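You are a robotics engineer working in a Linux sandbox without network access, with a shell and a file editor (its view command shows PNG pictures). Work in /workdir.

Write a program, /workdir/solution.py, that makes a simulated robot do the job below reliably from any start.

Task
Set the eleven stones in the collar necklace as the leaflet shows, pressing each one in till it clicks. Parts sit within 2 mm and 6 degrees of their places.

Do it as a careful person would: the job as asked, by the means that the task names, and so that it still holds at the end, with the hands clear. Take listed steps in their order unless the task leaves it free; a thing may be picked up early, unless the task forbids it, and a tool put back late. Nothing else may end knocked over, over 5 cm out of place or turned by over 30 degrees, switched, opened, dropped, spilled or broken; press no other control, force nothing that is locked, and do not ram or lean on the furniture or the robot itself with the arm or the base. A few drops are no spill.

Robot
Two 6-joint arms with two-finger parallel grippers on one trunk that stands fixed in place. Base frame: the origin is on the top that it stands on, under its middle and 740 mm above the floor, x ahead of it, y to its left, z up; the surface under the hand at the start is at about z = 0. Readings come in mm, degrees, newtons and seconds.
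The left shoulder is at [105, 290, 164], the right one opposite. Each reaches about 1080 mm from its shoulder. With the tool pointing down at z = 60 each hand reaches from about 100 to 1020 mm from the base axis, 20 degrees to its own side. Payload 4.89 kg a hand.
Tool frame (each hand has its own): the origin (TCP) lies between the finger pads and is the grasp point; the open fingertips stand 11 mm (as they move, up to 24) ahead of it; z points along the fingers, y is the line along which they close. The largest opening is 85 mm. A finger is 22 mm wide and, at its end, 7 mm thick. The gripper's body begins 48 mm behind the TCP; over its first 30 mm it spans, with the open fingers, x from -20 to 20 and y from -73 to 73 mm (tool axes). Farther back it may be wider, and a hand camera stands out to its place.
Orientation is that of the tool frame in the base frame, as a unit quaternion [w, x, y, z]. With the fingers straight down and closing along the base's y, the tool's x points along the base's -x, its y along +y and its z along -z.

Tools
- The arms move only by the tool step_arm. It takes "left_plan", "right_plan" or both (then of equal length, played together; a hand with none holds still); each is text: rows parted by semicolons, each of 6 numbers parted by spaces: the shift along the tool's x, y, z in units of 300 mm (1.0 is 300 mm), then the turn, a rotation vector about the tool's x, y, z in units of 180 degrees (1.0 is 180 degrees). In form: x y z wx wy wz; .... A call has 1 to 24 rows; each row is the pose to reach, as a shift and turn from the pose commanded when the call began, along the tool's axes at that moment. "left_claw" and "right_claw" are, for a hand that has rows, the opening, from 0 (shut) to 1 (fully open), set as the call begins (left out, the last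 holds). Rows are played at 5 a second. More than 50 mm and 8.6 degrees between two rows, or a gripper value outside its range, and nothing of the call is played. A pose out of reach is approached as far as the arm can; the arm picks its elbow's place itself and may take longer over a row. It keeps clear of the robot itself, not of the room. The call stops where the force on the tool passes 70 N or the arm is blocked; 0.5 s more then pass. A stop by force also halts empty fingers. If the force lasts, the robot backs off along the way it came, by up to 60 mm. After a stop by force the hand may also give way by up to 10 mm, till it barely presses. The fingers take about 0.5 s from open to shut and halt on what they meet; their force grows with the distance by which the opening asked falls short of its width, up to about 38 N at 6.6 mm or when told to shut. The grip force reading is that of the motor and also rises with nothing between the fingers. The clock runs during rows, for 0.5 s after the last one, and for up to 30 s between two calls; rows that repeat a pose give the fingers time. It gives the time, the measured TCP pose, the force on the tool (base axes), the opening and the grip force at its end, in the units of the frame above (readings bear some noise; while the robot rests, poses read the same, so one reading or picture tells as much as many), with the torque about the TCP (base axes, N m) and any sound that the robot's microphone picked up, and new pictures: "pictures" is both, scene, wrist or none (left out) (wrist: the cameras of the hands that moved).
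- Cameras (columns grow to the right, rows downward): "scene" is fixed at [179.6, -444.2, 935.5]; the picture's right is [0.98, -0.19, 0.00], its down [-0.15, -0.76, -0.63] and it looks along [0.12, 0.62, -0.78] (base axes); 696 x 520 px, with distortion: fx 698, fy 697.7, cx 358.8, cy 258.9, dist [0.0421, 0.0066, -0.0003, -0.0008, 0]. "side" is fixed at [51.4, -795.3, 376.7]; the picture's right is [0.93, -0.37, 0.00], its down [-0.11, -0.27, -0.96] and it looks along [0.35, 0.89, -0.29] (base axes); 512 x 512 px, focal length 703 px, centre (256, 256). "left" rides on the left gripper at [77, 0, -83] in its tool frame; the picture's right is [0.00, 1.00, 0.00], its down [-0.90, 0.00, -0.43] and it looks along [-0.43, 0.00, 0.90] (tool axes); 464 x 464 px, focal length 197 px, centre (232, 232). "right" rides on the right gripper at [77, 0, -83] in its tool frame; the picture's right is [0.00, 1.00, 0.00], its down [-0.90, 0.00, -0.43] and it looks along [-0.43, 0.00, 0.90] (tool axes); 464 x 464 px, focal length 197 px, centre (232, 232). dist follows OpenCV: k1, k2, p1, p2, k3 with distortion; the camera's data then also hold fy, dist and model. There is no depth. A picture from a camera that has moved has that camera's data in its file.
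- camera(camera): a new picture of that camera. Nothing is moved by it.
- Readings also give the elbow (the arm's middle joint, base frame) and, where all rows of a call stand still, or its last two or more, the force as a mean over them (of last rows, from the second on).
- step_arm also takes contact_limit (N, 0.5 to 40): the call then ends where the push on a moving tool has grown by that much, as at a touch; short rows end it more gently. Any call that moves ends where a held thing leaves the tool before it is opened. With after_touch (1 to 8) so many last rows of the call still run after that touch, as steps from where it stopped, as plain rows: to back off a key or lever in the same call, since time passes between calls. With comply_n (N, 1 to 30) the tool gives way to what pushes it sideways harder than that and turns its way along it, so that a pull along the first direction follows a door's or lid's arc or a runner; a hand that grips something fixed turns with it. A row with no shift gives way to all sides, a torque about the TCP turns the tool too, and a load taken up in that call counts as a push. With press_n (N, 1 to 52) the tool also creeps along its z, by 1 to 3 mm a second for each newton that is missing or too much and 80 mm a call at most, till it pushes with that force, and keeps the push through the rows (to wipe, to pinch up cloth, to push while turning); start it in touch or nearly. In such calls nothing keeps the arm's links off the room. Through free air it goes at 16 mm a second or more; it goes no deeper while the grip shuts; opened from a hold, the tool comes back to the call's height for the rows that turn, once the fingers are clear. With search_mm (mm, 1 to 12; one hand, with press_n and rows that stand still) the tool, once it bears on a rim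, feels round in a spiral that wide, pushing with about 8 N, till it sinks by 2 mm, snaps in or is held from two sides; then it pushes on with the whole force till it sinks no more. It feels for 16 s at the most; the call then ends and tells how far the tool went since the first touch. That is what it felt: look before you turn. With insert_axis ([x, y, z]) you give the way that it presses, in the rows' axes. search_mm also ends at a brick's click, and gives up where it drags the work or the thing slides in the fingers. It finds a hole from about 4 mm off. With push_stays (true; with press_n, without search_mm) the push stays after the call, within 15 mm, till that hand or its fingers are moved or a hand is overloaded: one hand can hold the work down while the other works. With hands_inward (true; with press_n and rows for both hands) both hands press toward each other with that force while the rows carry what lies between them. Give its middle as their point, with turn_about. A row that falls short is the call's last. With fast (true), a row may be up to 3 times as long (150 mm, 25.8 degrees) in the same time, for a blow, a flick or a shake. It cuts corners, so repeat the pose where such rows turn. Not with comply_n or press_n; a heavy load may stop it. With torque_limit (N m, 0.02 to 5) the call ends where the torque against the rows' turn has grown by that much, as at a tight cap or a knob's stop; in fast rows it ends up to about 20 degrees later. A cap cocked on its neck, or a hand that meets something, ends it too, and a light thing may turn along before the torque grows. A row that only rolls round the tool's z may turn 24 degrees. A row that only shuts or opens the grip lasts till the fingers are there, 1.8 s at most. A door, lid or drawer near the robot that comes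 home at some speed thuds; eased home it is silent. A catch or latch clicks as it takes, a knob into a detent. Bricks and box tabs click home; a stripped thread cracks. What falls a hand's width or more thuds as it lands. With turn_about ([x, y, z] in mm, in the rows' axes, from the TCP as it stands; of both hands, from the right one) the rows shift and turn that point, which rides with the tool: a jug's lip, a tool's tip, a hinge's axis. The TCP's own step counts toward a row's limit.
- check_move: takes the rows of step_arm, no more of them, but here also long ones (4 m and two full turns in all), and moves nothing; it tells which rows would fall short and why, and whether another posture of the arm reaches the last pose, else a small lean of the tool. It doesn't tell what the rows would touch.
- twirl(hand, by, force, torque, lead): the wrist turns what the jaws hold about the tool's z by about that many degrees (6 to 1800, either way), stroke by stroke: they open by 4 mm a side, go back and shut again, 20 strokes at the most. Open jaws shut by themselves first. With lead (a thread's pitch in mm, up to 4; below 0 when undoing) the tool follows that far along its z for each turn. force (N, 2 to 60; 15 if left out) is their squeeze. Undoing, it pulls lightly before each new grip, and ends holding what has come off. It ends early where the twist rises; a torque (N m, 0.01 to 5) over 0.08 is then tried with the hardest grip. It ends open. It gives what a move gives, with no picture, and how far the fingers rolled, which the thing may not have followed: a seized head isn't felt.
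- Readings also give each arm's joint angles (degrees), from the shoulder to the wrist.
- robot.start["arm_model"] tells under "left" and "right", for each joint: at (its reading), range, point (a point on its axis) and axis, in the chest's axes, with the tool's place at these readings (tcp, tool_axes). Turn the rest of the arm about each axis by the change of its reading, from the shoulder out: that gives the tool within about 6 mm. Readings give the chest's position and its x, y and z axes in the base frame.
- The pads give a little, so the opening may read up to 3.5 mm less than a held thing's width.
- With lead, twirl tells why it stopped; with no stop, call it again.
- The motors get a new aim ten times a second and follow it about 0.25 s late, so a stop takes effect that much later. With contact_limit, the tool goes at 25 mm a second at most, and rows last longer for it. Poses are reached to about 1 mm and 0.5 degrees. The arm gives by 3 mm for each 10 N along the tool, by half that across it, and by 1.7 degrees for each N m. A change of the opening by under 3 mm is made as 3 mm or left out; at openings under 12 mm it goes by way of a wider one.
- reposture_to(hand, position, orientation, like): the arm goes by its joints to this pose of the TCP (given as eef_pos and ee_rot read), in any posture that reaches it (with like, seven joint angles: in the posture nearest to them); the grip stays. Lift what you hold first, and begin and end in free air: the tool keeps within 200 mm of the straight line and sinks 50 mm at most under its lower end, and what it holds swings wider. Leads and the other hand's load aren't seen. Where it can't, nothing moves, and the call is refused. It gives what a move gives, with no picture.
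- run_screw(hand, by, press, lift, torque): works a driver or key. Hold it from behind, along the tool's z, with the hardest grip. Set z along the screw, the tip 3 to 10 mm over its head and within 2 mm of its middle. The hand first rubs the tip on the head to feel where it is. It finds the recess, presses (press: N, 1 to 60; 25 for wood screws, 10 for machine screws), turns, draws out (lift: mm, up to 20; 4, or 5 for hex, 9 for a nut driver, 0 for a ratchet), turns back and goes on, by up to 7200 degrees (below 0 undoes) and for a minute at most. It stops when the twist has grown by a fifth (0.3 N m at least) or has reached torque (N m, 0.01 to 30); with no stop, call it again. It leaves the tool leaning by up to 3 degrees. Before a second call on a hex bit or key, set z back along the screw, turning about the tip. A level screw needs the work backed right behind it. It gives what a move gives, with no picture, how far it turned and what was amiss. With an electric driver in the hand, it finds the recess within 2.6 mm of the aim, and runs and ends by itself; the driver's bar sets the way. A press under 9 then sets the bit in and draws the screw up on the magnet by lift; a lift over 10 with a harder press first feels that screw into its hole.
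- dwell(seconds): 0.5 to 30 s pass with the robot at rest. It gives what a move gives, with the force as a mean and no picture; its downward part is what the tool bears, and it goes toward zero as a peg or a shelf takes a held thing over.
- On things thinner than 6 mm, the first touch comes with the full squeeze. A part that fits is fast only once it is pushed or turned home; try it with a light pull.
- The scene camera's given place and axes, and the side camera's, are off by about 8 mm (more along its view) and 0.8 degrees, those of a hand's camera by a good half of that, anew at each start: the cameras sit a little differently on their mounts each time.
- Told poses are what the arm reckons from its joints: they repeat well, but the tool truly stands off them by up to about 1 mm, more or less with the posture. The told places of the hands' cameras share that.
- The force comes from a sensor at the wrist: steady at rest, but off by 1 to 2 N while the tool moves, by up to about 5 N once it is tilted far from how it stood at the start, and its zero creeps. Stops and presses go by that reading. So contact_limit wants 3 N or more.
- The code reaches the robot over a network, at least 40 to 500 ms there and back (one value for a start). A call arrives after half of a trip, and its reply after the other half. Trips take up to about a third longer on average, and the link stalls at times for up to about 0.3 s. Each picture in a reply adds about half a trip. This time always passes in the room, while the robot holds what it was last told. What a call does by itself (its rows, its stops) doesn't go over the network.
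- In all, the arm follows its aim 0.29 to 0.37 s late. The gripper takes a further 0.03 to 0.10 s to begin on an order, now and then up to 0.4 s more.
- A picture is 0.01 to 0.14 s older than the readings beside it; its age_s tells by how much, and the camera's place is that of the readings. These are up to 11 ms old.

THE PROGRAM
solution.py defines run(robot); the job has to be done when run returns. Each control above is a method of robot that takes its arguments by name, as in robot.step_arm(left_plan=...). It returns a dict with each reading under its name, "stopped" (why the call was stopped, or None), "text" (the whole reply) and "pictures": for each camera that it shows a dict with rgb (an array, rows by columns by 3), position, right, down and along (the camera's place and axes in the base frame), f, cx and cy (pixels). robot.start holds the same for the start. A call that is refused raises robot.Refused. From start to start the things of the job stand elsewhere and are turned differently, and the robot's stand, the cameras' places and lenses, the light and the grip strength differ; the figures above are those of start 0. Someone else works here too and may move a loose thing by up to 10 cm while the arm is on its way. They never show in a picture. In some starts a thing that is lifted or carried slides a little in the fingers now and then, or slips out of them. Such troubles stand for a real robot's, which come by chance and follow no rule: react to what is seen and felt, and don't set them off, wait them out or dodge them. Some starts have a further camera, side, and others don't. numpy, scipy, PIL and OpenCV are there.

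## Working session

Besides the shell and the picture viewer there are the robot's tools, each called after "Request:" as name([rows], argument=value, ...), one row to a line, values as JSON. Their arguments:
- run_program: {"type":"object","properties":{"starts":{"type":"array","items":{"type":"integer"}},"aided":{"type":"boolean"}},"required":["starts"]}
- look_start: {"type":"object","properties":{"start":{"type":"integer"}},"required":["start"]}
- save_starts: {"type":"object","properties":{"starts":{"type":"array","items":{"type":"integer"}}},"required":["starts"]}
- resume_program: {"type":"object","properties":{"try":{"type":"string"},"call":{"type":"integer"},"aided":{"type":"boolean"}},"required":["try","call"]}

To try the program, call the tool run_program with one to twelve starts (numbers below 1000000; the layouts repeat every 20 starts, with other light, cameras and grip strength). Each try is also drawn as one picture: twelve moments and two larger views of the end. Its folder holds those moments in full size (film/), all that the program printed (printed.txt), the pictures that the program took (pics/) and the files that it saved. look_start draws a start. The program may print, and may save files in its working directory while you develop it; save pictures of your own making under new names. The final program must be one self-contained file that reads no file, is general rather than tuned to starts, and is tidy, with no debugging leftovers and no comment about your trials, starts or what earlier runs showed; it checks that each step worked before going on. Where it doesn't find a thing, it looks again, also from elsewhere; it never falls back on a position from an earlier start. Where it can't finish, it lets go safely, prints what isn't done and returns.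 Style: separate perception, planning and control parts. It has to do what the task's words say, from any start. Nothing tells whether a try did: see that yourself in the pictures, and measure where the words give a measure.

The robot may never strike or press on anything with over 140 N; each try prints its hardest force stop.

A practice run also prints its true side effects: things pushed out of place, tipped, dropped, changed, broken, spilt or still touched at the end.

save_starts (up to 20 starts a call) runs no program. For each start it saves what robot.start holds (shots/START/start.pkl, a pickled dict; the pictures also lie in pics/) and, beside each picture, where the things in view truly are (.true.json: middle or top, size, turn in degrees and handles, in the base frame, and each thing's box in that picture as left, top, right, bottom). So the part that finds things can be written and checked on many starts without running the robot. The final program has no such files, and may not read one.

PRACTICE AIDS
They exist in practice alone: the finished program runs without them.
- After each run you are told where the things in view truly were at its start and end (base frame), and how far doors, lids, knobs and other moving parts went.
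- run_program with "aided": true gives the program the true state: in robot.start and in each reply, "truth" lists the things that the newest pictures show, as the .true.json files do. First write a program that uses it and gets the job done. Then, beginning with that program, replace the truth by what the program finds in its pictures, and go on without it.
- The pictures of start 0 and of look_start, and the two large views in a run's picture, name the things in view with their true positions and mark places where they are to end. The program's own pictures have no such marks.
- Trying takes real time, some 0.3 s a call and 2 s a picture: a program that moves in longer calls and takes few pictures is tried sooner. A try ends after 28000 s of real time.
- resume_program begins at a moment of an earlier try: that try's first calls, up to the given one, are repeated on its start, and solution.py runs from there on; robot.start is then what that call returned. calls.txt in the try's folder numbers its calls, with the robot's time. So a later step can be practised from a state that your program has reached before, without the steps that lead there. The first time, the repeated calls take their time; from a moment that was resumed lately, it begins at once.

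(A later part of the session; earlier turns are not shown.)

```bash
cd /workdir && mkdir -p tmp && python3 -c "
import cv2,numpy as np,os
ims=[]
for s in range(20):
    p=f'shots/{s}/pics/000_scene.png'
    if not os.path.exists(p): continue
    im=cv2.imread(p); im=cv2.resize(im,(696,520)); cv2.putText(im,str(s),(10,40),0,1.2,(0,255,255),2); ims.append(im)
while len(ims)%6: ims.append(ims[0]*0)
for k in range(0,len(ims),6):
    cv2.imwrite(f'tmp/m{k//6}.png',np.vstack([np.hstack(ims[k:k+3]),np.hstack(ims[k+3:k+6])]))
"; python3 -c "import scipy,cv2,numpy;print(scipy.__version__,cv2.__version__,numpy.__version__)"; python3 -c "import torch"; python3 -c "import sklearn";python3 -c "import matplotlib"; which gcc g++
```

```text
1.16.1 4.12.0 2.3.5Traceback (most recent call last):
  File "<string>", line 1, in <module>
    import torch
ModuleNotFoundError: No module named 'torch'
Traceback (most recent call last):
  File "<string>", line 1, in <module>
    import sklearn
ModuleNotFoundError: No module named 'sklearn'
Traceback (most recent call last):
  File "<string>", line 1, in <module>
    import matplotlib
ModuleNotFoundError: No module named 'matplotlib'
which: no gcc in (/usr/local/sbin:/usr/local/bin:/usr/sbin:/usr/bin:/sbin:/bin)
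which: no g++ in (/usr/local/sbin:/usr/local/bin:/usr/sbin:/usr/bin:/sbin:/bin)
```

```bash
cd /workdir && python3 -c "
import json,glob,pickle
for s in range(15,20):
    try: st=pickle.load(open(f'shots/{s}/start.pkl','rb'))
    except: continue
    print('=====',s,list(st['pictures']), st['left_eef_pos'],st['right_eef_pos'], st['pictures']['scene']['position'])
    d=json.load(open(f'shots/{s}/pics/000_scene.true.json'))
    for e in d['things']:
        print('  ',*[v for k,v in e.items() if k!='box']) if 'size' in e else print(e)
" | sed 's/\.0//g'
```

```text
===== 15 ['scene', 'right', 'left', 'side'] [640.5, 410, 326.9] [537.1, -161.6, 323.4] [-91.3   9.2 836.1]
   carnelian stone [321, -76, 21] [28, 28, 18] -139 0 [12, 30]
   turquoise stone [448, -61, 21] [24, 24, 17] -44 0 [12, 29]
   turquoise stone [400, 164, 21] [24, 24, 17] -90 25 [8, 34]
   moonstone stone [381, 130, 20] [22, 22, 17] 143 24 [6, 34]
   moonstone stone [186, -138, 8] [22, 22, 17] 121 0 [0, 17]
   lapis stone [189, -91, 8] [20, 20, 16] 101 0 [0, 16]
   lapis stone [204, 173, 8] [20, 20, 16] -92 0 [0, 16]
   amber stone [213, 226, 8] [18, 18, 16] -154 0 [0, 16]
   amber stone [482, -298, 8] [18, 18, 16] -36 180 [0, 16]
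   jade stone [239, 103, 20] [16, 16, 16] 71 0 [12, 28]
   jade stone [238, 318, 8] [16, 16, 16] -20 0 [0, 16]
   collar necklace leaflet [612, -18, 133] [420, 193, 265] -93 0 [0, 265]
{'name': 'window handle', 'centre': [779, -294, 587], 'handles': [[771, -294, 548]], 'moves': 'turns', 'axis': [-1, 0, 0], 'pivot': [813, -294, 628], 'now': 0, 'shut_open': [0, 90], 'box': [543, -11, 561, 12]}
   setting board [355, 35, 10] [510, 240, 19] -90 0 [0, 19]
   collar necklace [357, 35, 16] [180, 172, 8] -90 0 [12, 20]
===== 16 ['scene', 'right', 'left', 'side'] [606.2, 294, 310.4] [571.7, -188.9, 322.3] [ 128.9 -727.3  737.9]
   carnelian stone [301, 205, 9] [28, 28, 18] -180 0 [0, 18]
   turquoise stone [255, -165, 21] [24, 24, 17] -142 0 [12, 29]
   turquoise stone [416, -156, 21] [24, 24, 17] 166 0 [12, 29]
   moonstone stone [379, 42, 20] [22, 22, 17] -90 0 [12, 29]
   moonstone stone [204, -300, 8] [22, 22, 17] 14 180 [0, 17]
   lapis stone [216, -212, 8] [20, 20, 16] -143 0 [0, 16]
   lapis stone [249, 131, 20] [20, 20, 16] 57 0 [12, 28]
   amber stone [271, 245, 8] [18, 18, 16] 163 0 [0, 16]
   amber stone [221, 81, 8] [18, 18, 16] 35 30 [-4, 20]
   jade stone [352, -337, 8] [16, 16, 16] 65 0 [0, 16]
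   jade stone [367, 215, 8] [16, 16, 16] -12 0 [0, 16]
   collar necklace leaflet [611, -84, 133] [420, 193, 265] -88 0 [0, 265]
   setting board [355, -65, 10] [510, 240, 19] -90 0 [0, 19]
   collar necklace [357, -65, 16] [180, 172, 8] -90 0 [12, 20]
===== 18 ['scene', 'right', 'left', 'side'] [458.7, 323, 342.6] [467.7, -82.2, 350.2] [ 506.7 -629.9  744.7]
   carnelian stone [394, 212, 9] [28, 28, 18] 84 0 [0, 18]
   turquoise stone [405, -336, 9] [24, 24, 17] -129 0 [0, 17]
   turquoise stone [439, 115, 21] [24, 24, 17] 102 0 [12, 29]
   moonstone stone [206, -152, 8] [22, 22, 17] -52 0 [0, 17]
   moonstone stone [426, 44, 20] [22, 22, 17] -152 0 [12, 29]
   lapis stone [241, -316, 20] [20, 20, 16] 2 0 [12, 28]
   lapis stone [170, 59, 8] [20, 20, 16] 115 27 [-4, 21]
   amber stone [226, 165, 8] [18, 18, 16] 58 0 [0, 16]
   amber stone [296, 60, 20] [18, 18, 16] 100 30 [8, 32]
   jade stone [245, -173, 20] [16, 16, 16] 38 0 [12, 28]
   jade stone [236, 20, 20] [16, 16, 16] -170 0 [12, 28]
   collar necklace leaflet [590, -60, 133] [420, 193, 265] -90 0 [0, 265]
   collar necklace [357, -65, 16] [180, 172, 8] -90 0 [12, 20]
   setting board [355, -65, 10] [510, 240, 19] -90 0 [0, 19]
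===== 19 ['scene', 'right', 'left', 'side'] [628.5, 355.7, 352] [591.5, -140.7, 262.8] [ -42.2 -847.8  568.7]
   carnelian stone [197, 60, 9] [28, 28, 18] 168 0 [0, 18]
   turquoise stone [400, -376, 9] [24, 24, 17] 20 0 [0, 17]
   turquoise stone [300, 56, 21] [24, 24, 17] -15 0 [12, 29]
   moonstone stone [448, 257, 8] [22, 22, 17] 82 24 [-5, 22]
   moonstone stone [258, 54, 20] [22, 22, 17] -114 0 [12, 29]
   lapis stone [462, -310, 20] [20, 20, 16] 38 0 [12, 28]
   lapis stone [243, -121, 20] [20, 20, 16] 78 0 [12, 28]
   amber stone [264, 219, 8] [18, 18, 16] -45 0 [0, 16]
   amber stone [461, 34, 20] [18, 18, 16] 173 0 [12, 28]
   jade stone [348, -179, 20] [16, 16, 16] -33 0 [12, 28]
   jade stone [387, 217, 8] [16, 16, 16] 164 180 [0, 16]
   collar necklace leaflet [611, -79, 133] [420, 193, 265] -93 0 [0, 265]
   setting board [355, -65, 10] [510, 240, 19] -90 0 [0, 19]
   collar necklace [357, -65, 16] [180, 172, 8] -90 0 [12, 20]
```

View /workdir/tmp/m0.png

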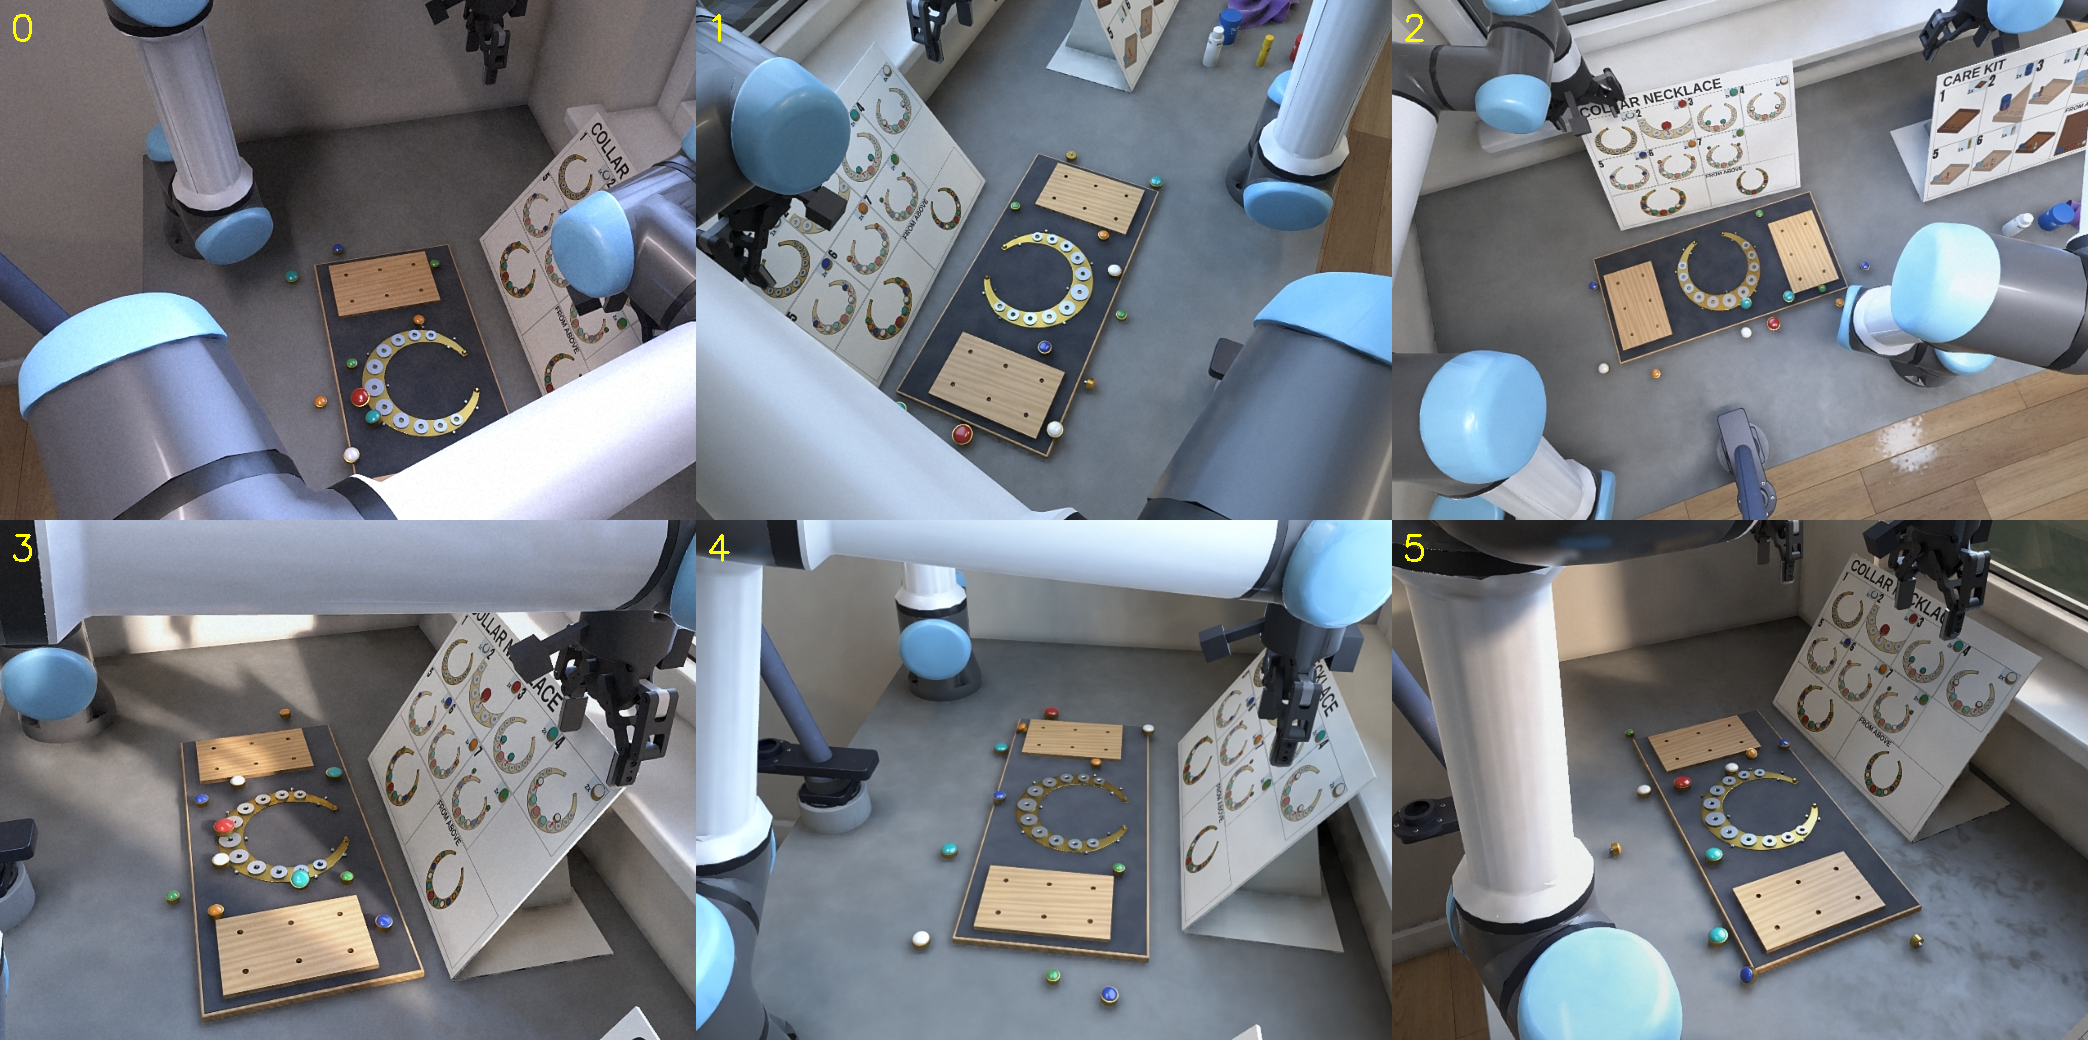

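View /workdir/tmp/m1.png

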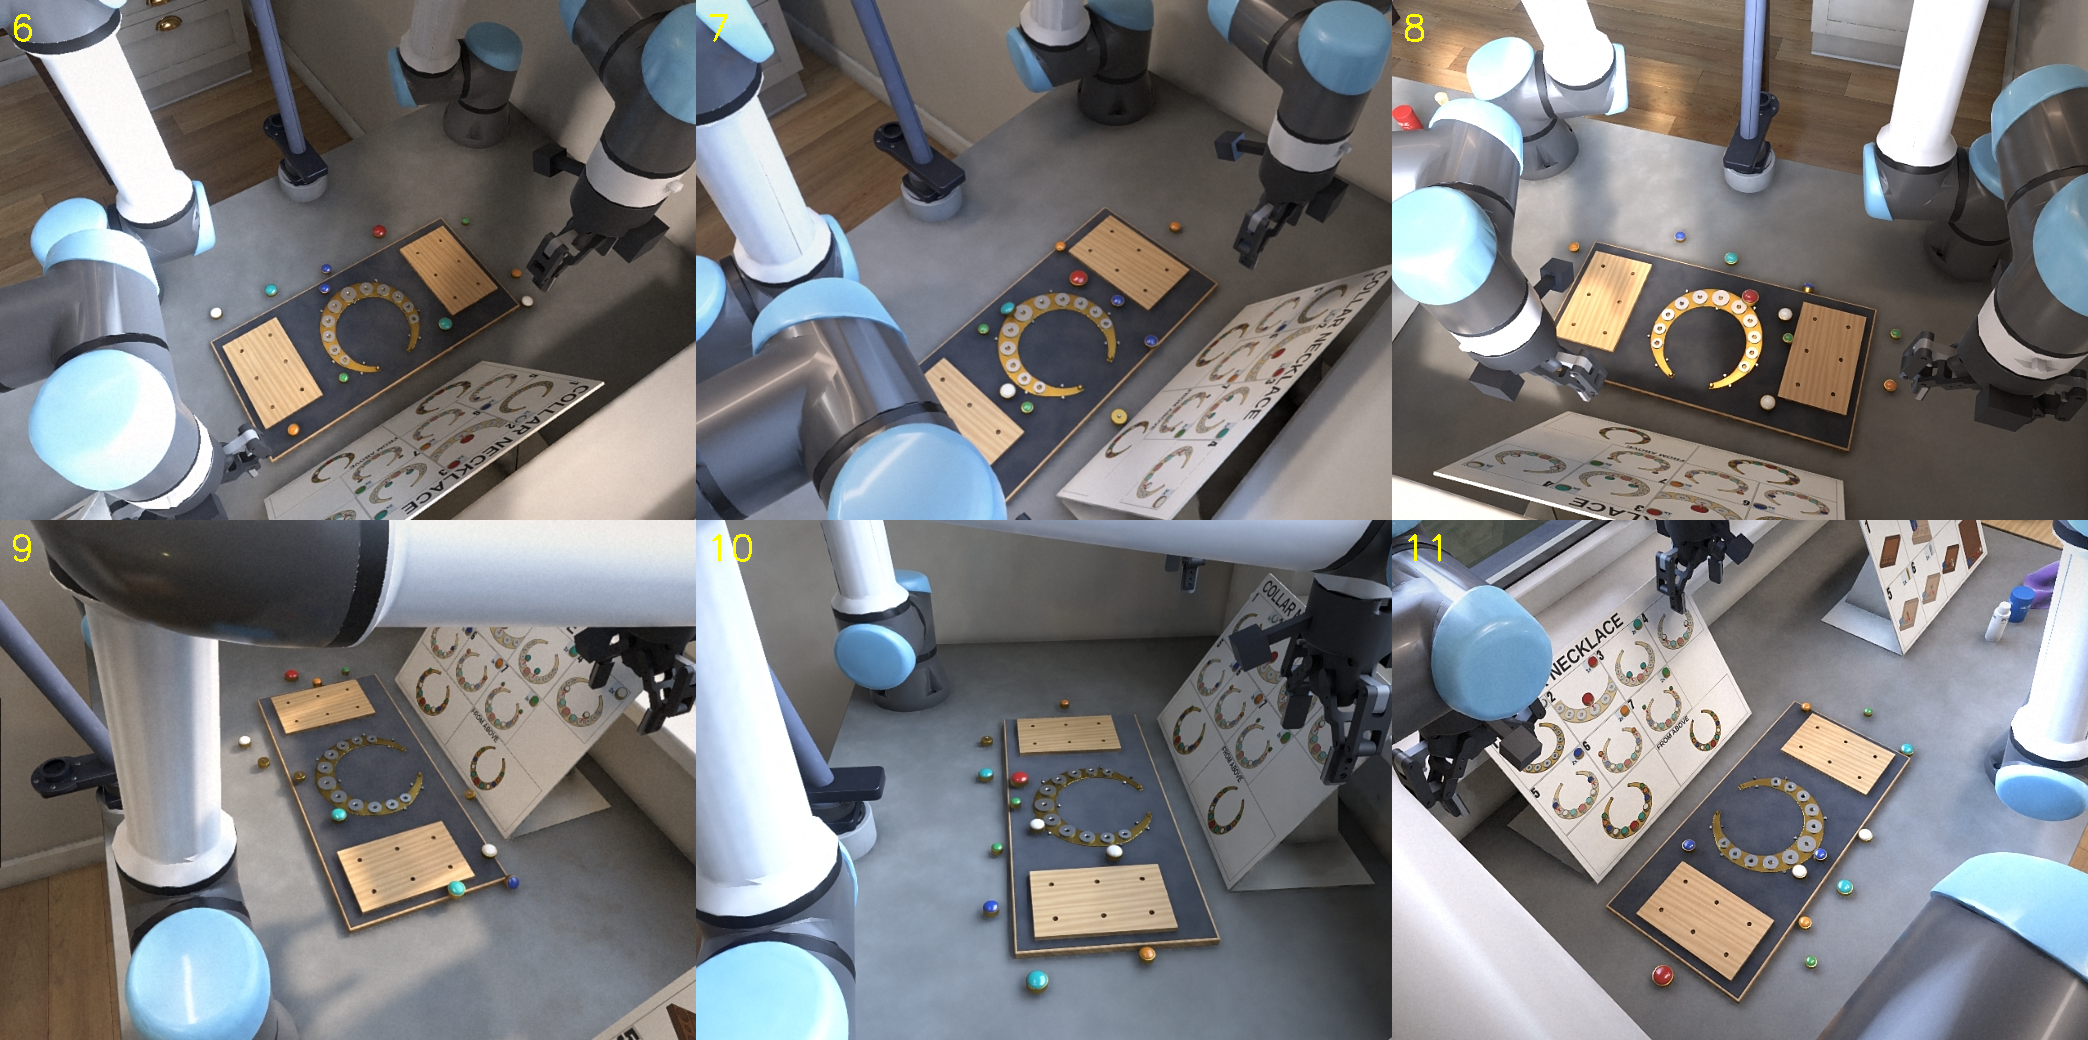

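View /workdir/tmp/m2.png

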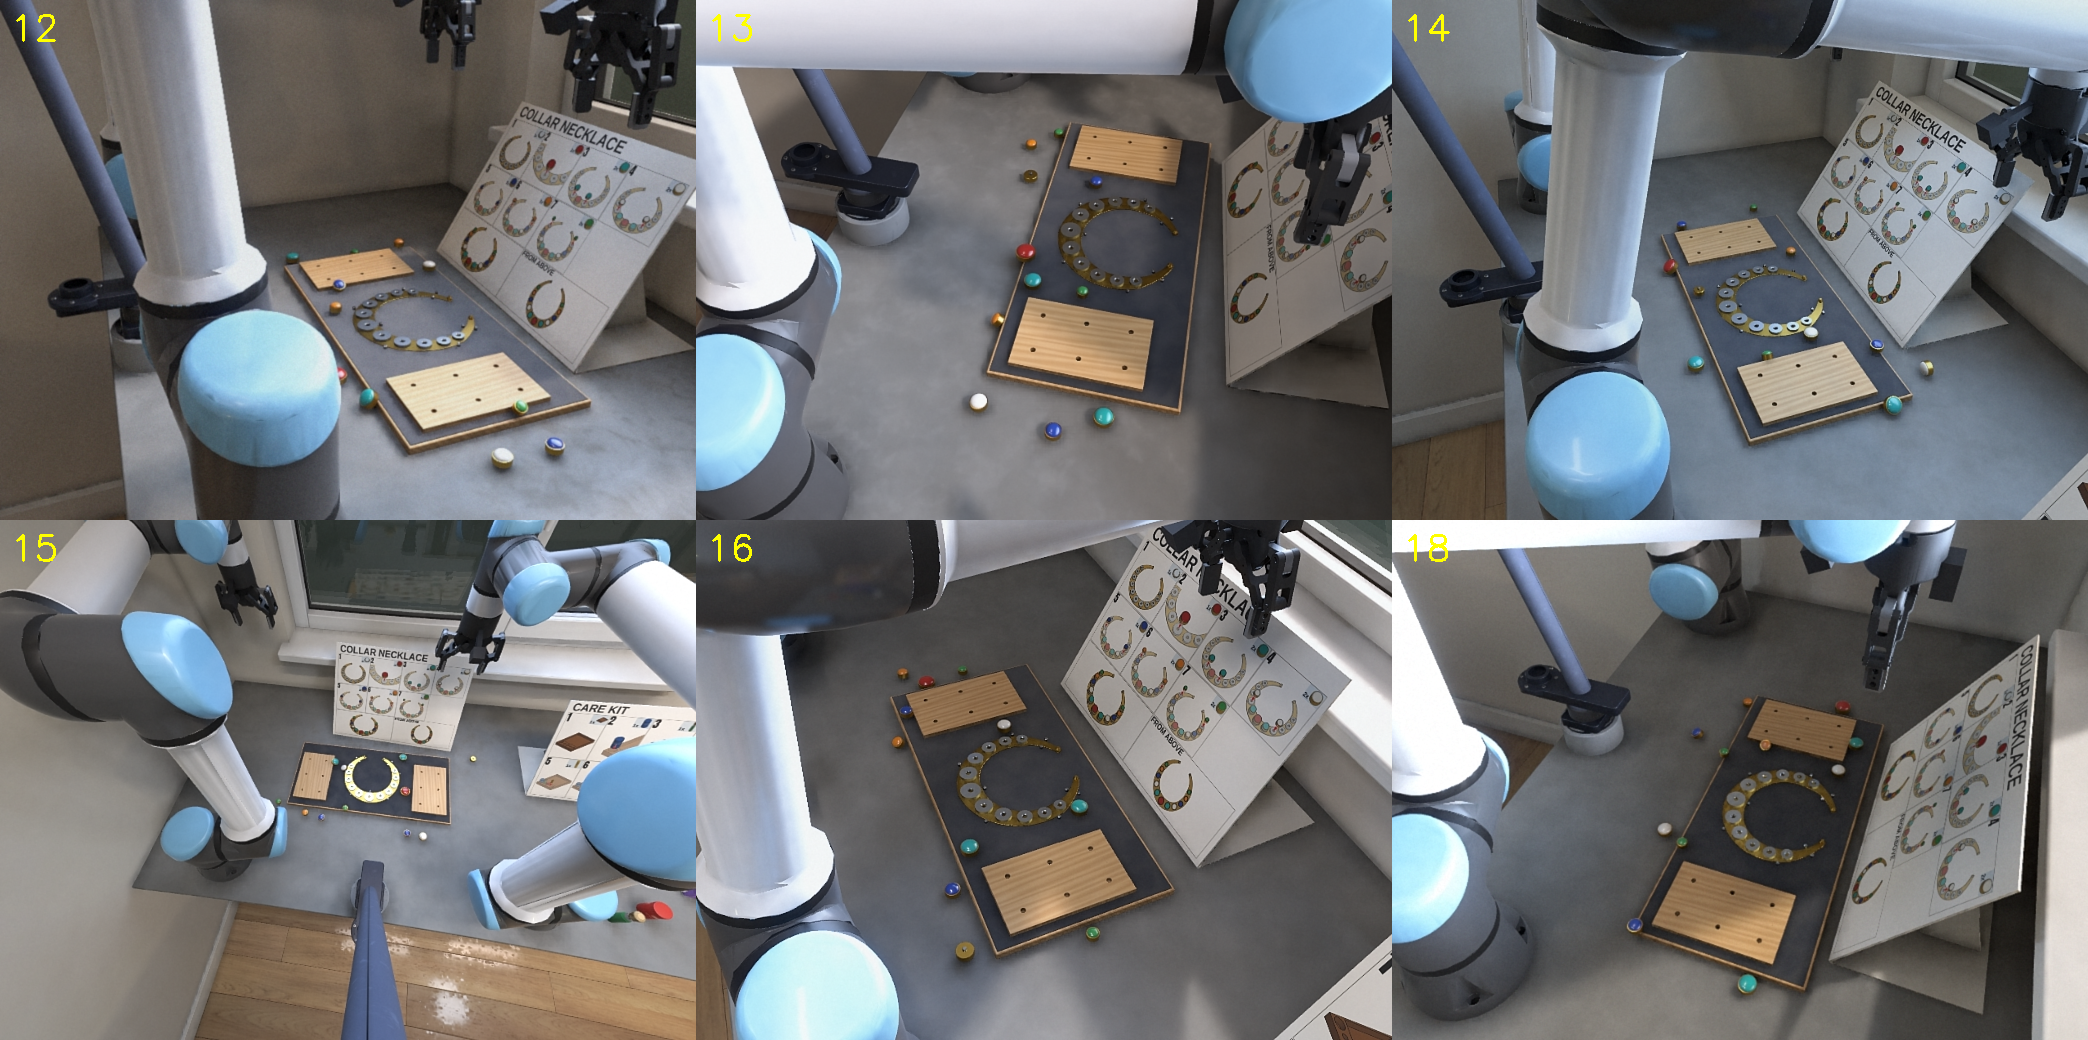

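```bash
cd /workdir && cat > devlib.py <<'EOF'
import numpy as np, cv2, json, pickle, time
from scipy.spatial.transform import Rotation as Rot
DOWN=np.array([[-1.,0,0],[0,1,0],[0,0,-1]])
def Rz(a): return Rot.from_euler('z',a,degrees=True).as_matrix()
def Ry(a): return Rot.from_euler('y',a,degrees=True).as_matrix()
def Rx(a): return Rot.from_euler('x',a,degrees=True).as_matrix()
def q2R(q): return Rot.from_quat([q[1],q[2],q[3],q[0]]).as_matrix()
class Dev:
    def __init__(s,robot):
        s.r=robot; s.last=robot.start; s.n=0; s.log=[]
        s.cmd={h:s.pose(h) for h in ('left','right')}
    def pose(s,h): return np.array(s.last[h+'_eef_pos'],float), q2R(s.last[h+'_ee_rot'])
    def rows(s,h,poses):
        p0,R0=s.cmd[h]; out=[]
        for p,R in poses:
            d=R0.T@(p-p0)/300; w=Rot.from_matrix(R0.T@R).as_rotvec()/np.pi
            out.append(' '.join('%.6f'%v for v in (*d,*w)))
        return ';'.join(out)
    def call(s,h,poses,claw=None,**kw):
        a={h+'_plan':s.rows(h,poses)}
        if claw is not None: a[h+'_claw']=float(claw)/85
        s.last=s.r.step_arm(**a,**kw)
        if s.last['stopped'] or 'press_n' in kw or 'comply_n' in kw:
            s.cmd[h]=s.pose(h)
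        else: s.cmd[h]=poses[-1]
        return s.last
    def move(s,h,p,R=None,step=40,astep=8,hold=0,pictures=None,**kw):
        p=np.array(p,float); p0,R0=s.cmd[h]; R=R0 if R is None else R
        w=Rot.from_matrix(R0.T@R).as_rotvec()
        n=max(1,int(np.ceil(max(np.linalg.norm(p-p0)/step,np.degrees(np.linalg.norm(w))/astep))))
        poses=[(p0+(p-p0)*i/n,R0@Rot.from_rotvec(w*i/n).as_matrix()) for i in range(1,n+1)]+[(p,R)]*hold
        while poses:
            k=dict(kw)
            if len(poses)<=24 and pictures: k['pictures']=pictures
            r=s.call(h,poses[:24],**k); poses=poses[24:]
            if r['stopped']: break
        return r
    def show(s,h,tag=''):
        r=s.last; p,R=s.pose(h)
        print(tag,'t',r['t'],'pos',r[h+'_eef_pos'],'err',np.round(p-s.cmd[h][0],2),np.round(np.degrees(Rot.from_matrix(R@s.cmd[h][1].T).as_rotvec()),2),'F',r[h+'_ft_force'],'w',r[h+'_gripper_width'],'g',r[h+'_grasp_force'],'stop',r['stopped'],'J',r[h+'_joint angles'])
    def keep(s,tag):
        pickle.dump(s.last,open(f'k_{tag}.pkl','wb'))
def make(body):
    open('solution.py','w').write(open('devlib.py').read().split('def make(')[0]+body)
EOF
cat > e1.py <<'EOF'
def run(robot):
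    d=Dev(robot); h='right'
    print([k for k in robot.start]); print(dir(robot))
    for e in robot.start['truth']: print(e)
    d.move(h,[400,-96,300],DOWN); d.show(h)
    d.move(h,[400,35,260],DOWN,pictures='both'); d.show(h); print(d.last['text']); d.keep('a')
    # leaflet
    d.move(h,[480,84,240],Ry(-25)@DOWN,pictures='wrist'); d.show(h); d.keep('b')
    d.move(h,[500,84,160],Ry(-45)@DOWN,pictures='wrist'); d.show(h); d.keep('c')
    d.move(h,[400,35,160],DOWN); 
    d.move(h,[400,35,100],Ry(15)@DOWN,pictures='wrist'); d.show(h); d.keep('d')
    d.move(h,[330,35,60],DOWN,pictures='wrist'); d.show(h); d.keep('e')
    d.move(h,[250,35,60],DOWN,pictures='wrist'); d.show(h); d.keep('f')
    d.move(h,[236,-64,55],DOWN,pictures='wrist'); d.show(h); d.keep('g')
    d.move(h,[236,-64,100],DOWN)
    d.move(h,[221,-225,100],DOWN)
    d.move(h,[221,-225,40],DOWN,pictures='wrist'); d.show(h); d.keep('h')
    d.move(h,[221,-225,60],DOWN,claw=30,hold=3,pictures='both'); d.show(h); d.keep('i')
    print(d.last['truth'])
EOF
python3 -c "import devlib;devlib.make(open('e1.py').read())"
```

```text
(no output)
```

Request:
run_program(starts=[0], aided=true)

```text
start 0: the program ran to its end; ended at 22 s after 13 calls; force stops 0; side effects: none; picture: runs/003_start0/film.png
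truly, at the start (base frame, mm): carnelian stone middle [265.0, 20.0, 21.0], turned 11.0 degrees; turquoise stone middle [278.0, -15.0, 21.0], turned -178.0 degrees; turquoise stone middle [195.0, 271.0, 9.0], turned -21.0 degrees; moonstone stone middle [236.0, -64.0, 20.0], turned 11.0 degrees; moonstone stone middle [319.0, -274.0, 8.0], turned 91.0 degrees; lapis stone middle [221.0, -225.0, 8.0], turned -29.0 degrees; lapis stone middle [282.0, 316.0, 8.0], turned -173.0 degrees; amber stone middle [382.0, 136.0, 20.0], turned -43.0 degrees; amber stone middle [207.0, 31.0, 8.0], turned -136.0 degrees; jade stone middle [263.0, 79.0, 20.0], turned -47.0 degrees; jade stone middle [436.0, 242.0, 20.0], turned 29.0 degrees; collar necklace leaflet middle [630.0, 84.0, 133.0], turned -90.0 degrees; setting board middle [355.0, 35.0, 10.0], turned -90.0 degrees; collar necklace middle [357.0, 35.0, 16.0], turned -90.0 degrees
truly, at the end (base frame, mm): carnelian stone middle [265.0, 20.0, 21.0], turned 11.0 degrees; turquoise stone middle [278.0, -15.0, 21.0], turned -178.0 degrees; turquoise stone middle [195.0, 271.0, 9.0], turned -21.0 degrees; moonstone stone middle [236.0, -64.0, 20.0], turned 11.0 degrees; moonstone stone middle [319.0, -274.0, 8.0], turned 91.0 degrees; lapis stone middle [221.0, -225.0, 8.0], turned -29.0 degrees; lapis stone middle [282.0, 316.0, 8.0], turned -173.0 degrees; amber stone middle [382.0, 136.0, 20.0], turned -43.0 degrees; amber stone middle [207.0, 31.0, 8.0], turned -136.0 degrees; jade stone middle [263.0, 79.0, 20.0], turned -47.0 degrees; jade stone middle [436.0, 242.0, 20.0], turned 29.0 degrees; collar necklace middle [357.0, 35.0, 16.0], turned -90.0 degrees; setting board middle [355.0, 35.0, 10.0], turned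 -90.0 degrees; collar necklace leaflet middle [630.0, 84.0, 133.0], turned -90.0 degrees
 stop None J [51.6, 13.0, 0.0, 121.9, 135.2, 90.1, 51.4]
 t 15.1 pos [235.8, -63.9, 54.2] err [-0.2  0.1 -0.8] [ 0.34 -0.11  0.23] F [0.0, 0.3, 0.3] w 85.1 g 0.1 stop None J [43.9, 1.6, 0.0, 136.8, 138.7, 89.8, 43.7]
 t 19.6 pos [220.5, -225.3, 40.0] err [-0.5 -0.3  0. ] [0.11 0.   0.23] F [0.0, 0.4, 0.5] w 85.1 g 0.0 stop None J [18.3, -23.4, 0.0, 157.4, 134.0, 89.9, 18.1]
 t 21.4 pos [220.4, -225.1, 60.1] err [-0.6 -0.1  0.1] [ 0.23 -0.23  0.23] F [0.1, 0.1, 0.2] w 30.4 g 0.0 stop None J [18.3, -27.9, 0.0, 155.3, 127.6, 89.9, 18.1]
[{'name': 'carnelian stone', 'centre': [265.0, 20.0, 21.0], 'size': [28.0, 28.0, 18.0], 'yaw': 11.0, 'tilt': 18, 'foot_top_z': [7.0, 35.0]}, {'name': 'turquoise stone', 'centre': [278.0, -15.0, 21.0], 'size': [24.0, 24.0, 17.0], 'yaw': -178.0, 'tilt': 22, 'foot_top_z': [6.0, 35.0]}, {'name': 'turquoise stone', 'centre': [195.0, 271.0, 9.0], 'size': [24.0, 24.0, 17.0], 'yaw': -21.0, 'tilt': 0, 'foot_top_z': [0.0, 17.0]}, {'name': 'moonstone stone', 'centre': [236.0, -64.0, 20.0], 'size': [22.0, 22.0, 17.0], 'yaw': 11.0, 'tilt': 0, 'foot_top_z': [12.0, 29.0]}, {'name': 'moonstone stone', 'centre': [319.0, -274.0, 8.0], 'size': [22.0, 22.0, 17.0], 'yaw': 91.0, 'tilt': 0, 'foot_top_z': [0.0, 17.0]}, {'name': 'lapis stone', 'centre': [221.0, -225.0, 8.0], 'size': [20.0, 20.0, 16.0], 'yaw': -29.0, 'tilt': 0, 'foot_top_z': [0.0, 16.0]}, {'name': 'lapis stone', 'centre': [282.0, 316.0, 8.0], 'size': [20.0, 20.0, 16.0], 'yaw': -173.0, 'tilt': 0, 'foot_top_z': [0.0, 16.0]}, {'name': 'amber stone', 'centre': [382.0, 136.0, 20.0], 'size': [18.0, 18.0, 16.0], 'yaw': -43.0, 'tilt': 1, 'foot_top_z': [12.0, 28.0]}, {'name': 'amber stone', 'centre': [207.0, 31.0, 8.0],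 'size': [18.0, 18.0, 16.0], 'yaw': -136.0, 'tilt': 0, 'foot_top_z': [0.0, 16.0]}, {'name': 'jade stone', 'centre': [263.0, 79.0, 20.0], 'size': [16.0, 16.0, 16.0], 'yaw': -47.0, 'tilt': 0, 'foot_top_z': [12.0, 28.0]}, {'name': 'jade stone', 'centre': [436.0, 242.0, 20.0], 'size': [16.0, 16.0, 16.0], 'yaw': 29.0, 'tilt': 0, 'foot_top_z': [12.0, 28.0]}, {'name': 'collar necklace', 'centre': [357.0, 35.0, 16.0], 'size': [180.0, 172.0, 8.0], 'yaw': -90.0, 'tilt': 0, 'foot_top_z': [12.0, 20.0]}, {'name': 'setting board', 'centre': [355.0, 35.0, 10.0], 'size': [510.0, 240.0, 19.0], 'yaw': -90.0, 'tilt': 0, 'foot_top_z': [0.0, 19.0]}, {'name': 'collar necklace leaflet', 'centre': [630.0, 84.0, 133.0], 'size': [420.0, 193.0, 265.0], 'yaw': -90.0, 'tilt': 0, 'foot_top_z': [0.0, 265.0]}]
```

```bash
cd /workdir && ls runs/003_start0 runs/003_start0/pics; cut -c1-330 runs/003_start0/printed.txt | grep -v "^{'name" | head -50; cat runs/003_start0/calls.txt | cut -c1-200; cat > mont.py <<'EOF'
import sys,cv2,numpy as np
def mont(files,out,cols=3,scale=1.0,crop=None):
    ims=[]
    for f in files:
        im=cv2.imread(f) if isinstance(f,str) else f
        if crop: im=im[crop[1]:crop[3],crop[0]:crop[2]]
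        im=cv2.resize(im,None,fx=scale,fy=scale,interpolation=cv2.INTER_CUBIC)
        if isinstance(f,str): cv2.putText(im,f.split('/')[-1][:-4],(4,16),0,0.5,(0,255,255),1)
        ims.append(im)
    H=max(i.shape[0] for i in ims);W=max(i.shape[1] for i in ims)
    ims=[cv2.copyMakeBorder(i,0,H-i.shape[0],0,W-i.shape[1],0) for i in ims]
    while len(ims)%cols: ims.append(ims[0]*0)
    cv2.imwrite(out,np.vstack([np.hstack(ims[k:k+cols]) for k in range(0,len(ims),cols)]))
if __name__=='__main__':
    crop=None;a=sys.argv[4:]
    if a[0].count(',')==3: crop=[int(v) for v in a[0].split(',')];a=a[1:]
    mont(a,sys.argv[1],int(sys.argv[2]),float(sys.argv[3]),crop)
EOF
```

```text
runs/003_start0:
calls.txt
film
film.png
k_a.pkl
k_b.pkl
k_c.pkl
k_d.pkl
k_e.pkl
k_f.pkl
k_g.pkl
k_h.pkl
k_i.pkl
pics
printed.txt
solution.py

runs/003_start0/pics:
000_left.json
000_left.png
000_right.json
000_right.png
000_scene.json
000_scene.png
000_side.json
000_side.png
002_right.json
002_right.png
002_scene.json
002_scene.png
003_right.json
003_right.png
004_right.json
004_right.png
007_right.json
007_right.png
008_right.json
008_right.png
009_right.json
009_right.png
010_right.json
010_right.png
014_right.json
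014_right.png
015_right.json
015_right.png
015_scene.json
015_scene.png
['stopped', 'text', 't', 'left_eef_pos', 'left_ee_rot', 'left_ft_force', 'left_wrist_torque', 'left_gripper_width', 'left_grasp_force', 'left_joint angles', 'left_elbow', 'right_eef_pos', 'right_ee_rot', 'right_ft_force', 'right_wrist_torque', 'right_gripper_width', 'right_grasp_force', 'right_joint angles', 'right_elbow', 'ches
['Refused', '__class__', '__delattr__', '__dict__', '__dir__', '__doc__', '__eq__', '__firstlineno__', '__format__', '__ge__', '__getattr__', '__getattribute__', '__getstate__', '__gt__', '__hash__', '__init__', '__init_subclass__', '__le__', '__lt__', '__module__', '__ne__', '__new__', '__reduce__', '__reduce_ex__', '__repr__',
 t 1.6 pos [399.0, -96.0, 300.2] err [-1.   0.   0.2] [ 0.   -0.23  0.  ] F [0.6, 0.1, 0.6] w 85.1 g 0.1 stop None J [27.1, -5.5, 0.0, 102.1, 96.8, 90.1, 27.1]
 t 3.4 pos [399.6, 35.2, 259.9] err [-0.4  0.2 -0.1] [-0.11  0.    0.  ] F [-0.2, -0.2, 0.5] w 85.1 g 0.0 stop None J [39.7, 9.3, 0.0, 92.7, 101.9, 90.0, 39.6]
t: 3.4
left_eef_pos: [546.4, 447.1, 267.9]
left_ee_rot: [0.001, 0.0, 1.0, 0.0]
left_ft_force: [-0.1, -0.2, 0.0]
left_wrist_torque: [0.02, -0.02, 0.01]
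left_gripper_width: 85.1
left_grasp_force: 0.1
left_joint angles: [-19.2, -2.2, 0.0, 103.8, 101.7, 90.0, -19.2]
left_elbow: [47.0, 408.1, 589.0]
right_eef_pos: [399.6, 35.2, 259.9]
right_ee_rot: [0.0, 0.0, 1.0, -0.001]
right_ft_force: [-0.2, -0.2, 0.5]
right_wrist_torque: [0.01, -0.03, 0.0]
right_gripper_width: 85.1
right_grasp_force: 0.0
right_joint angles: [39.7, 9.3, 0.0, 92.7, 101.9, 90.0, 39.6]
right_elbow: [108.0, -370.9, 582.9]
right joints allow a turn about the tool's z of: [130.0, -210.0]
chest position: [-0.0, -0.1, 164.0]
chest axes: [[1.0, 0.0001, 0.0], [-0.0001, 1.0, 0.0], [0.0, 0.0, 1.0]]
 t 5.3 pos [480.2, 84.0, 239.7] err [ 0.2  0.  -0.3] [0.   0.29 0.  ] F [-0.2, 0.1, -0.3] w 85.1 g 0.0 stop None J [44.7, 16.6, 0.0, 94.8, 129.4, 107.1, 42.0]
 t 7.0 pos [500.0, 84.3, 161.0] err [0.  0.3 1. ] [-0.04  0.23  0.11] F [0.2, 0.7, -0.5] w 85.1 g 0.0 stop None J [48.3, 26.0, 0.0, 107.2, 166.8, 121.7, 38.4]
 t 10.4 pos [400.1, 35.2, 100.4] err [0.1 0.2 0.4] [ 0.14 -0.05  0.21] F [-0.5, -0.4, 1.2] w 85.1 g 0.1 stop None J [35.8, 22.0, 0.0, 99.1, 108.9, 81.3, 34.6]
 t 12.1 pos [329.7, 34.8, 60.1] err [-0.3 -0.2  0.1] [ 0.11 -0.23  0.23] F [0.5, -0.2, 0.5] w 85.1 g 0.1 stop None J [44.7, 17.1, 0.0, 116.2, 133.5, 90.0, 44.5]
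 t 13.5 pos [249.7, 34.7, 59.7] err [-0.3 -0.3 -0.3] [ 0.11 -0.34  0.23] F [0.3, -0.1, 0.5] w 85.1 g 0.1 stop None J [51.6, 13.0, 0.0, 121.9, 135.2, 90.1, 51.4]
 t 15.1 pos [235.8, -63.9, 54.2] err [-0.2  0.1 -0.8] [ 0.34 -0.11  0.23] F [0.0, 0.3, 0.3] w 85.1 g 0.1 stop None J [43.9, 1.6, 0.0, 136.8, 138.7, 89.8, 43.7]
 t 19.6 pos [220.5, -225.3, 40.0] err [-0.5 -0.3  0. ] [0.11 0.   0.23] F [0.0, 0.4, 0.5] w 85.1 g 0.0 stop None J [18.3, -23.4, 0.0, 157.4, 134.0, 89.9, 18.1]
 t 21.4 pos [220.4, -225.1, 60.1] err [-0.6 -0.1  0.1] [ 0.23 -0.23  0.23] F [0.1, 0.1, 0.2] w 30.4 g 0.0 stop None J [18.3, -27.9, 0.0, 155.3, 127.6, 89.9, 18.1]
[{'name': 'carnelian stone', 'centre': [265.0, 20.0, 21.0], 'size': [28.0, 28.0, 18.0], 'yaw': 11.0, 'tilt': 18, 'foot_top_z': [7.0, 35.0]}, {'name': 'turquoise stone', 'centre': [278.0, -15.0, 21.0], 'size': [24.0, 24.0, 17.0], 'yaw': -178.0, 'tilt': 22, 'foot_top_z': [6.0, 35.0]}, {'name': 'turquoise stone', 'centre': [195.0, 
1 1.6 s step_arm
2 3.4 s step_arm
3 5.3 s step_arm
4 7.0 s step_arm
5 9.2 s step_arm
6 10.4 s step_arm
7 12.1 s step_arm
8 13.5 s step_arm
9 15.1 s step_arm
10 16.5 s step_arm
11 18.4 s step_arm
12 19.6 s step_arm
13 21.4 s step_arm
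```

```bash
cd /workdir && P=runs/003_start0/pics; python3 mont.py tmp/a.png 2 2 $P/003_right.png $P/004_right.png $P/002_right.png $P/007_right.png; python3 mont.py tmp/b.png 2 2 $P/008_right.png $P/009_right.png $P/014_right.png $P/015_right.png
```

```text
(no output)
```

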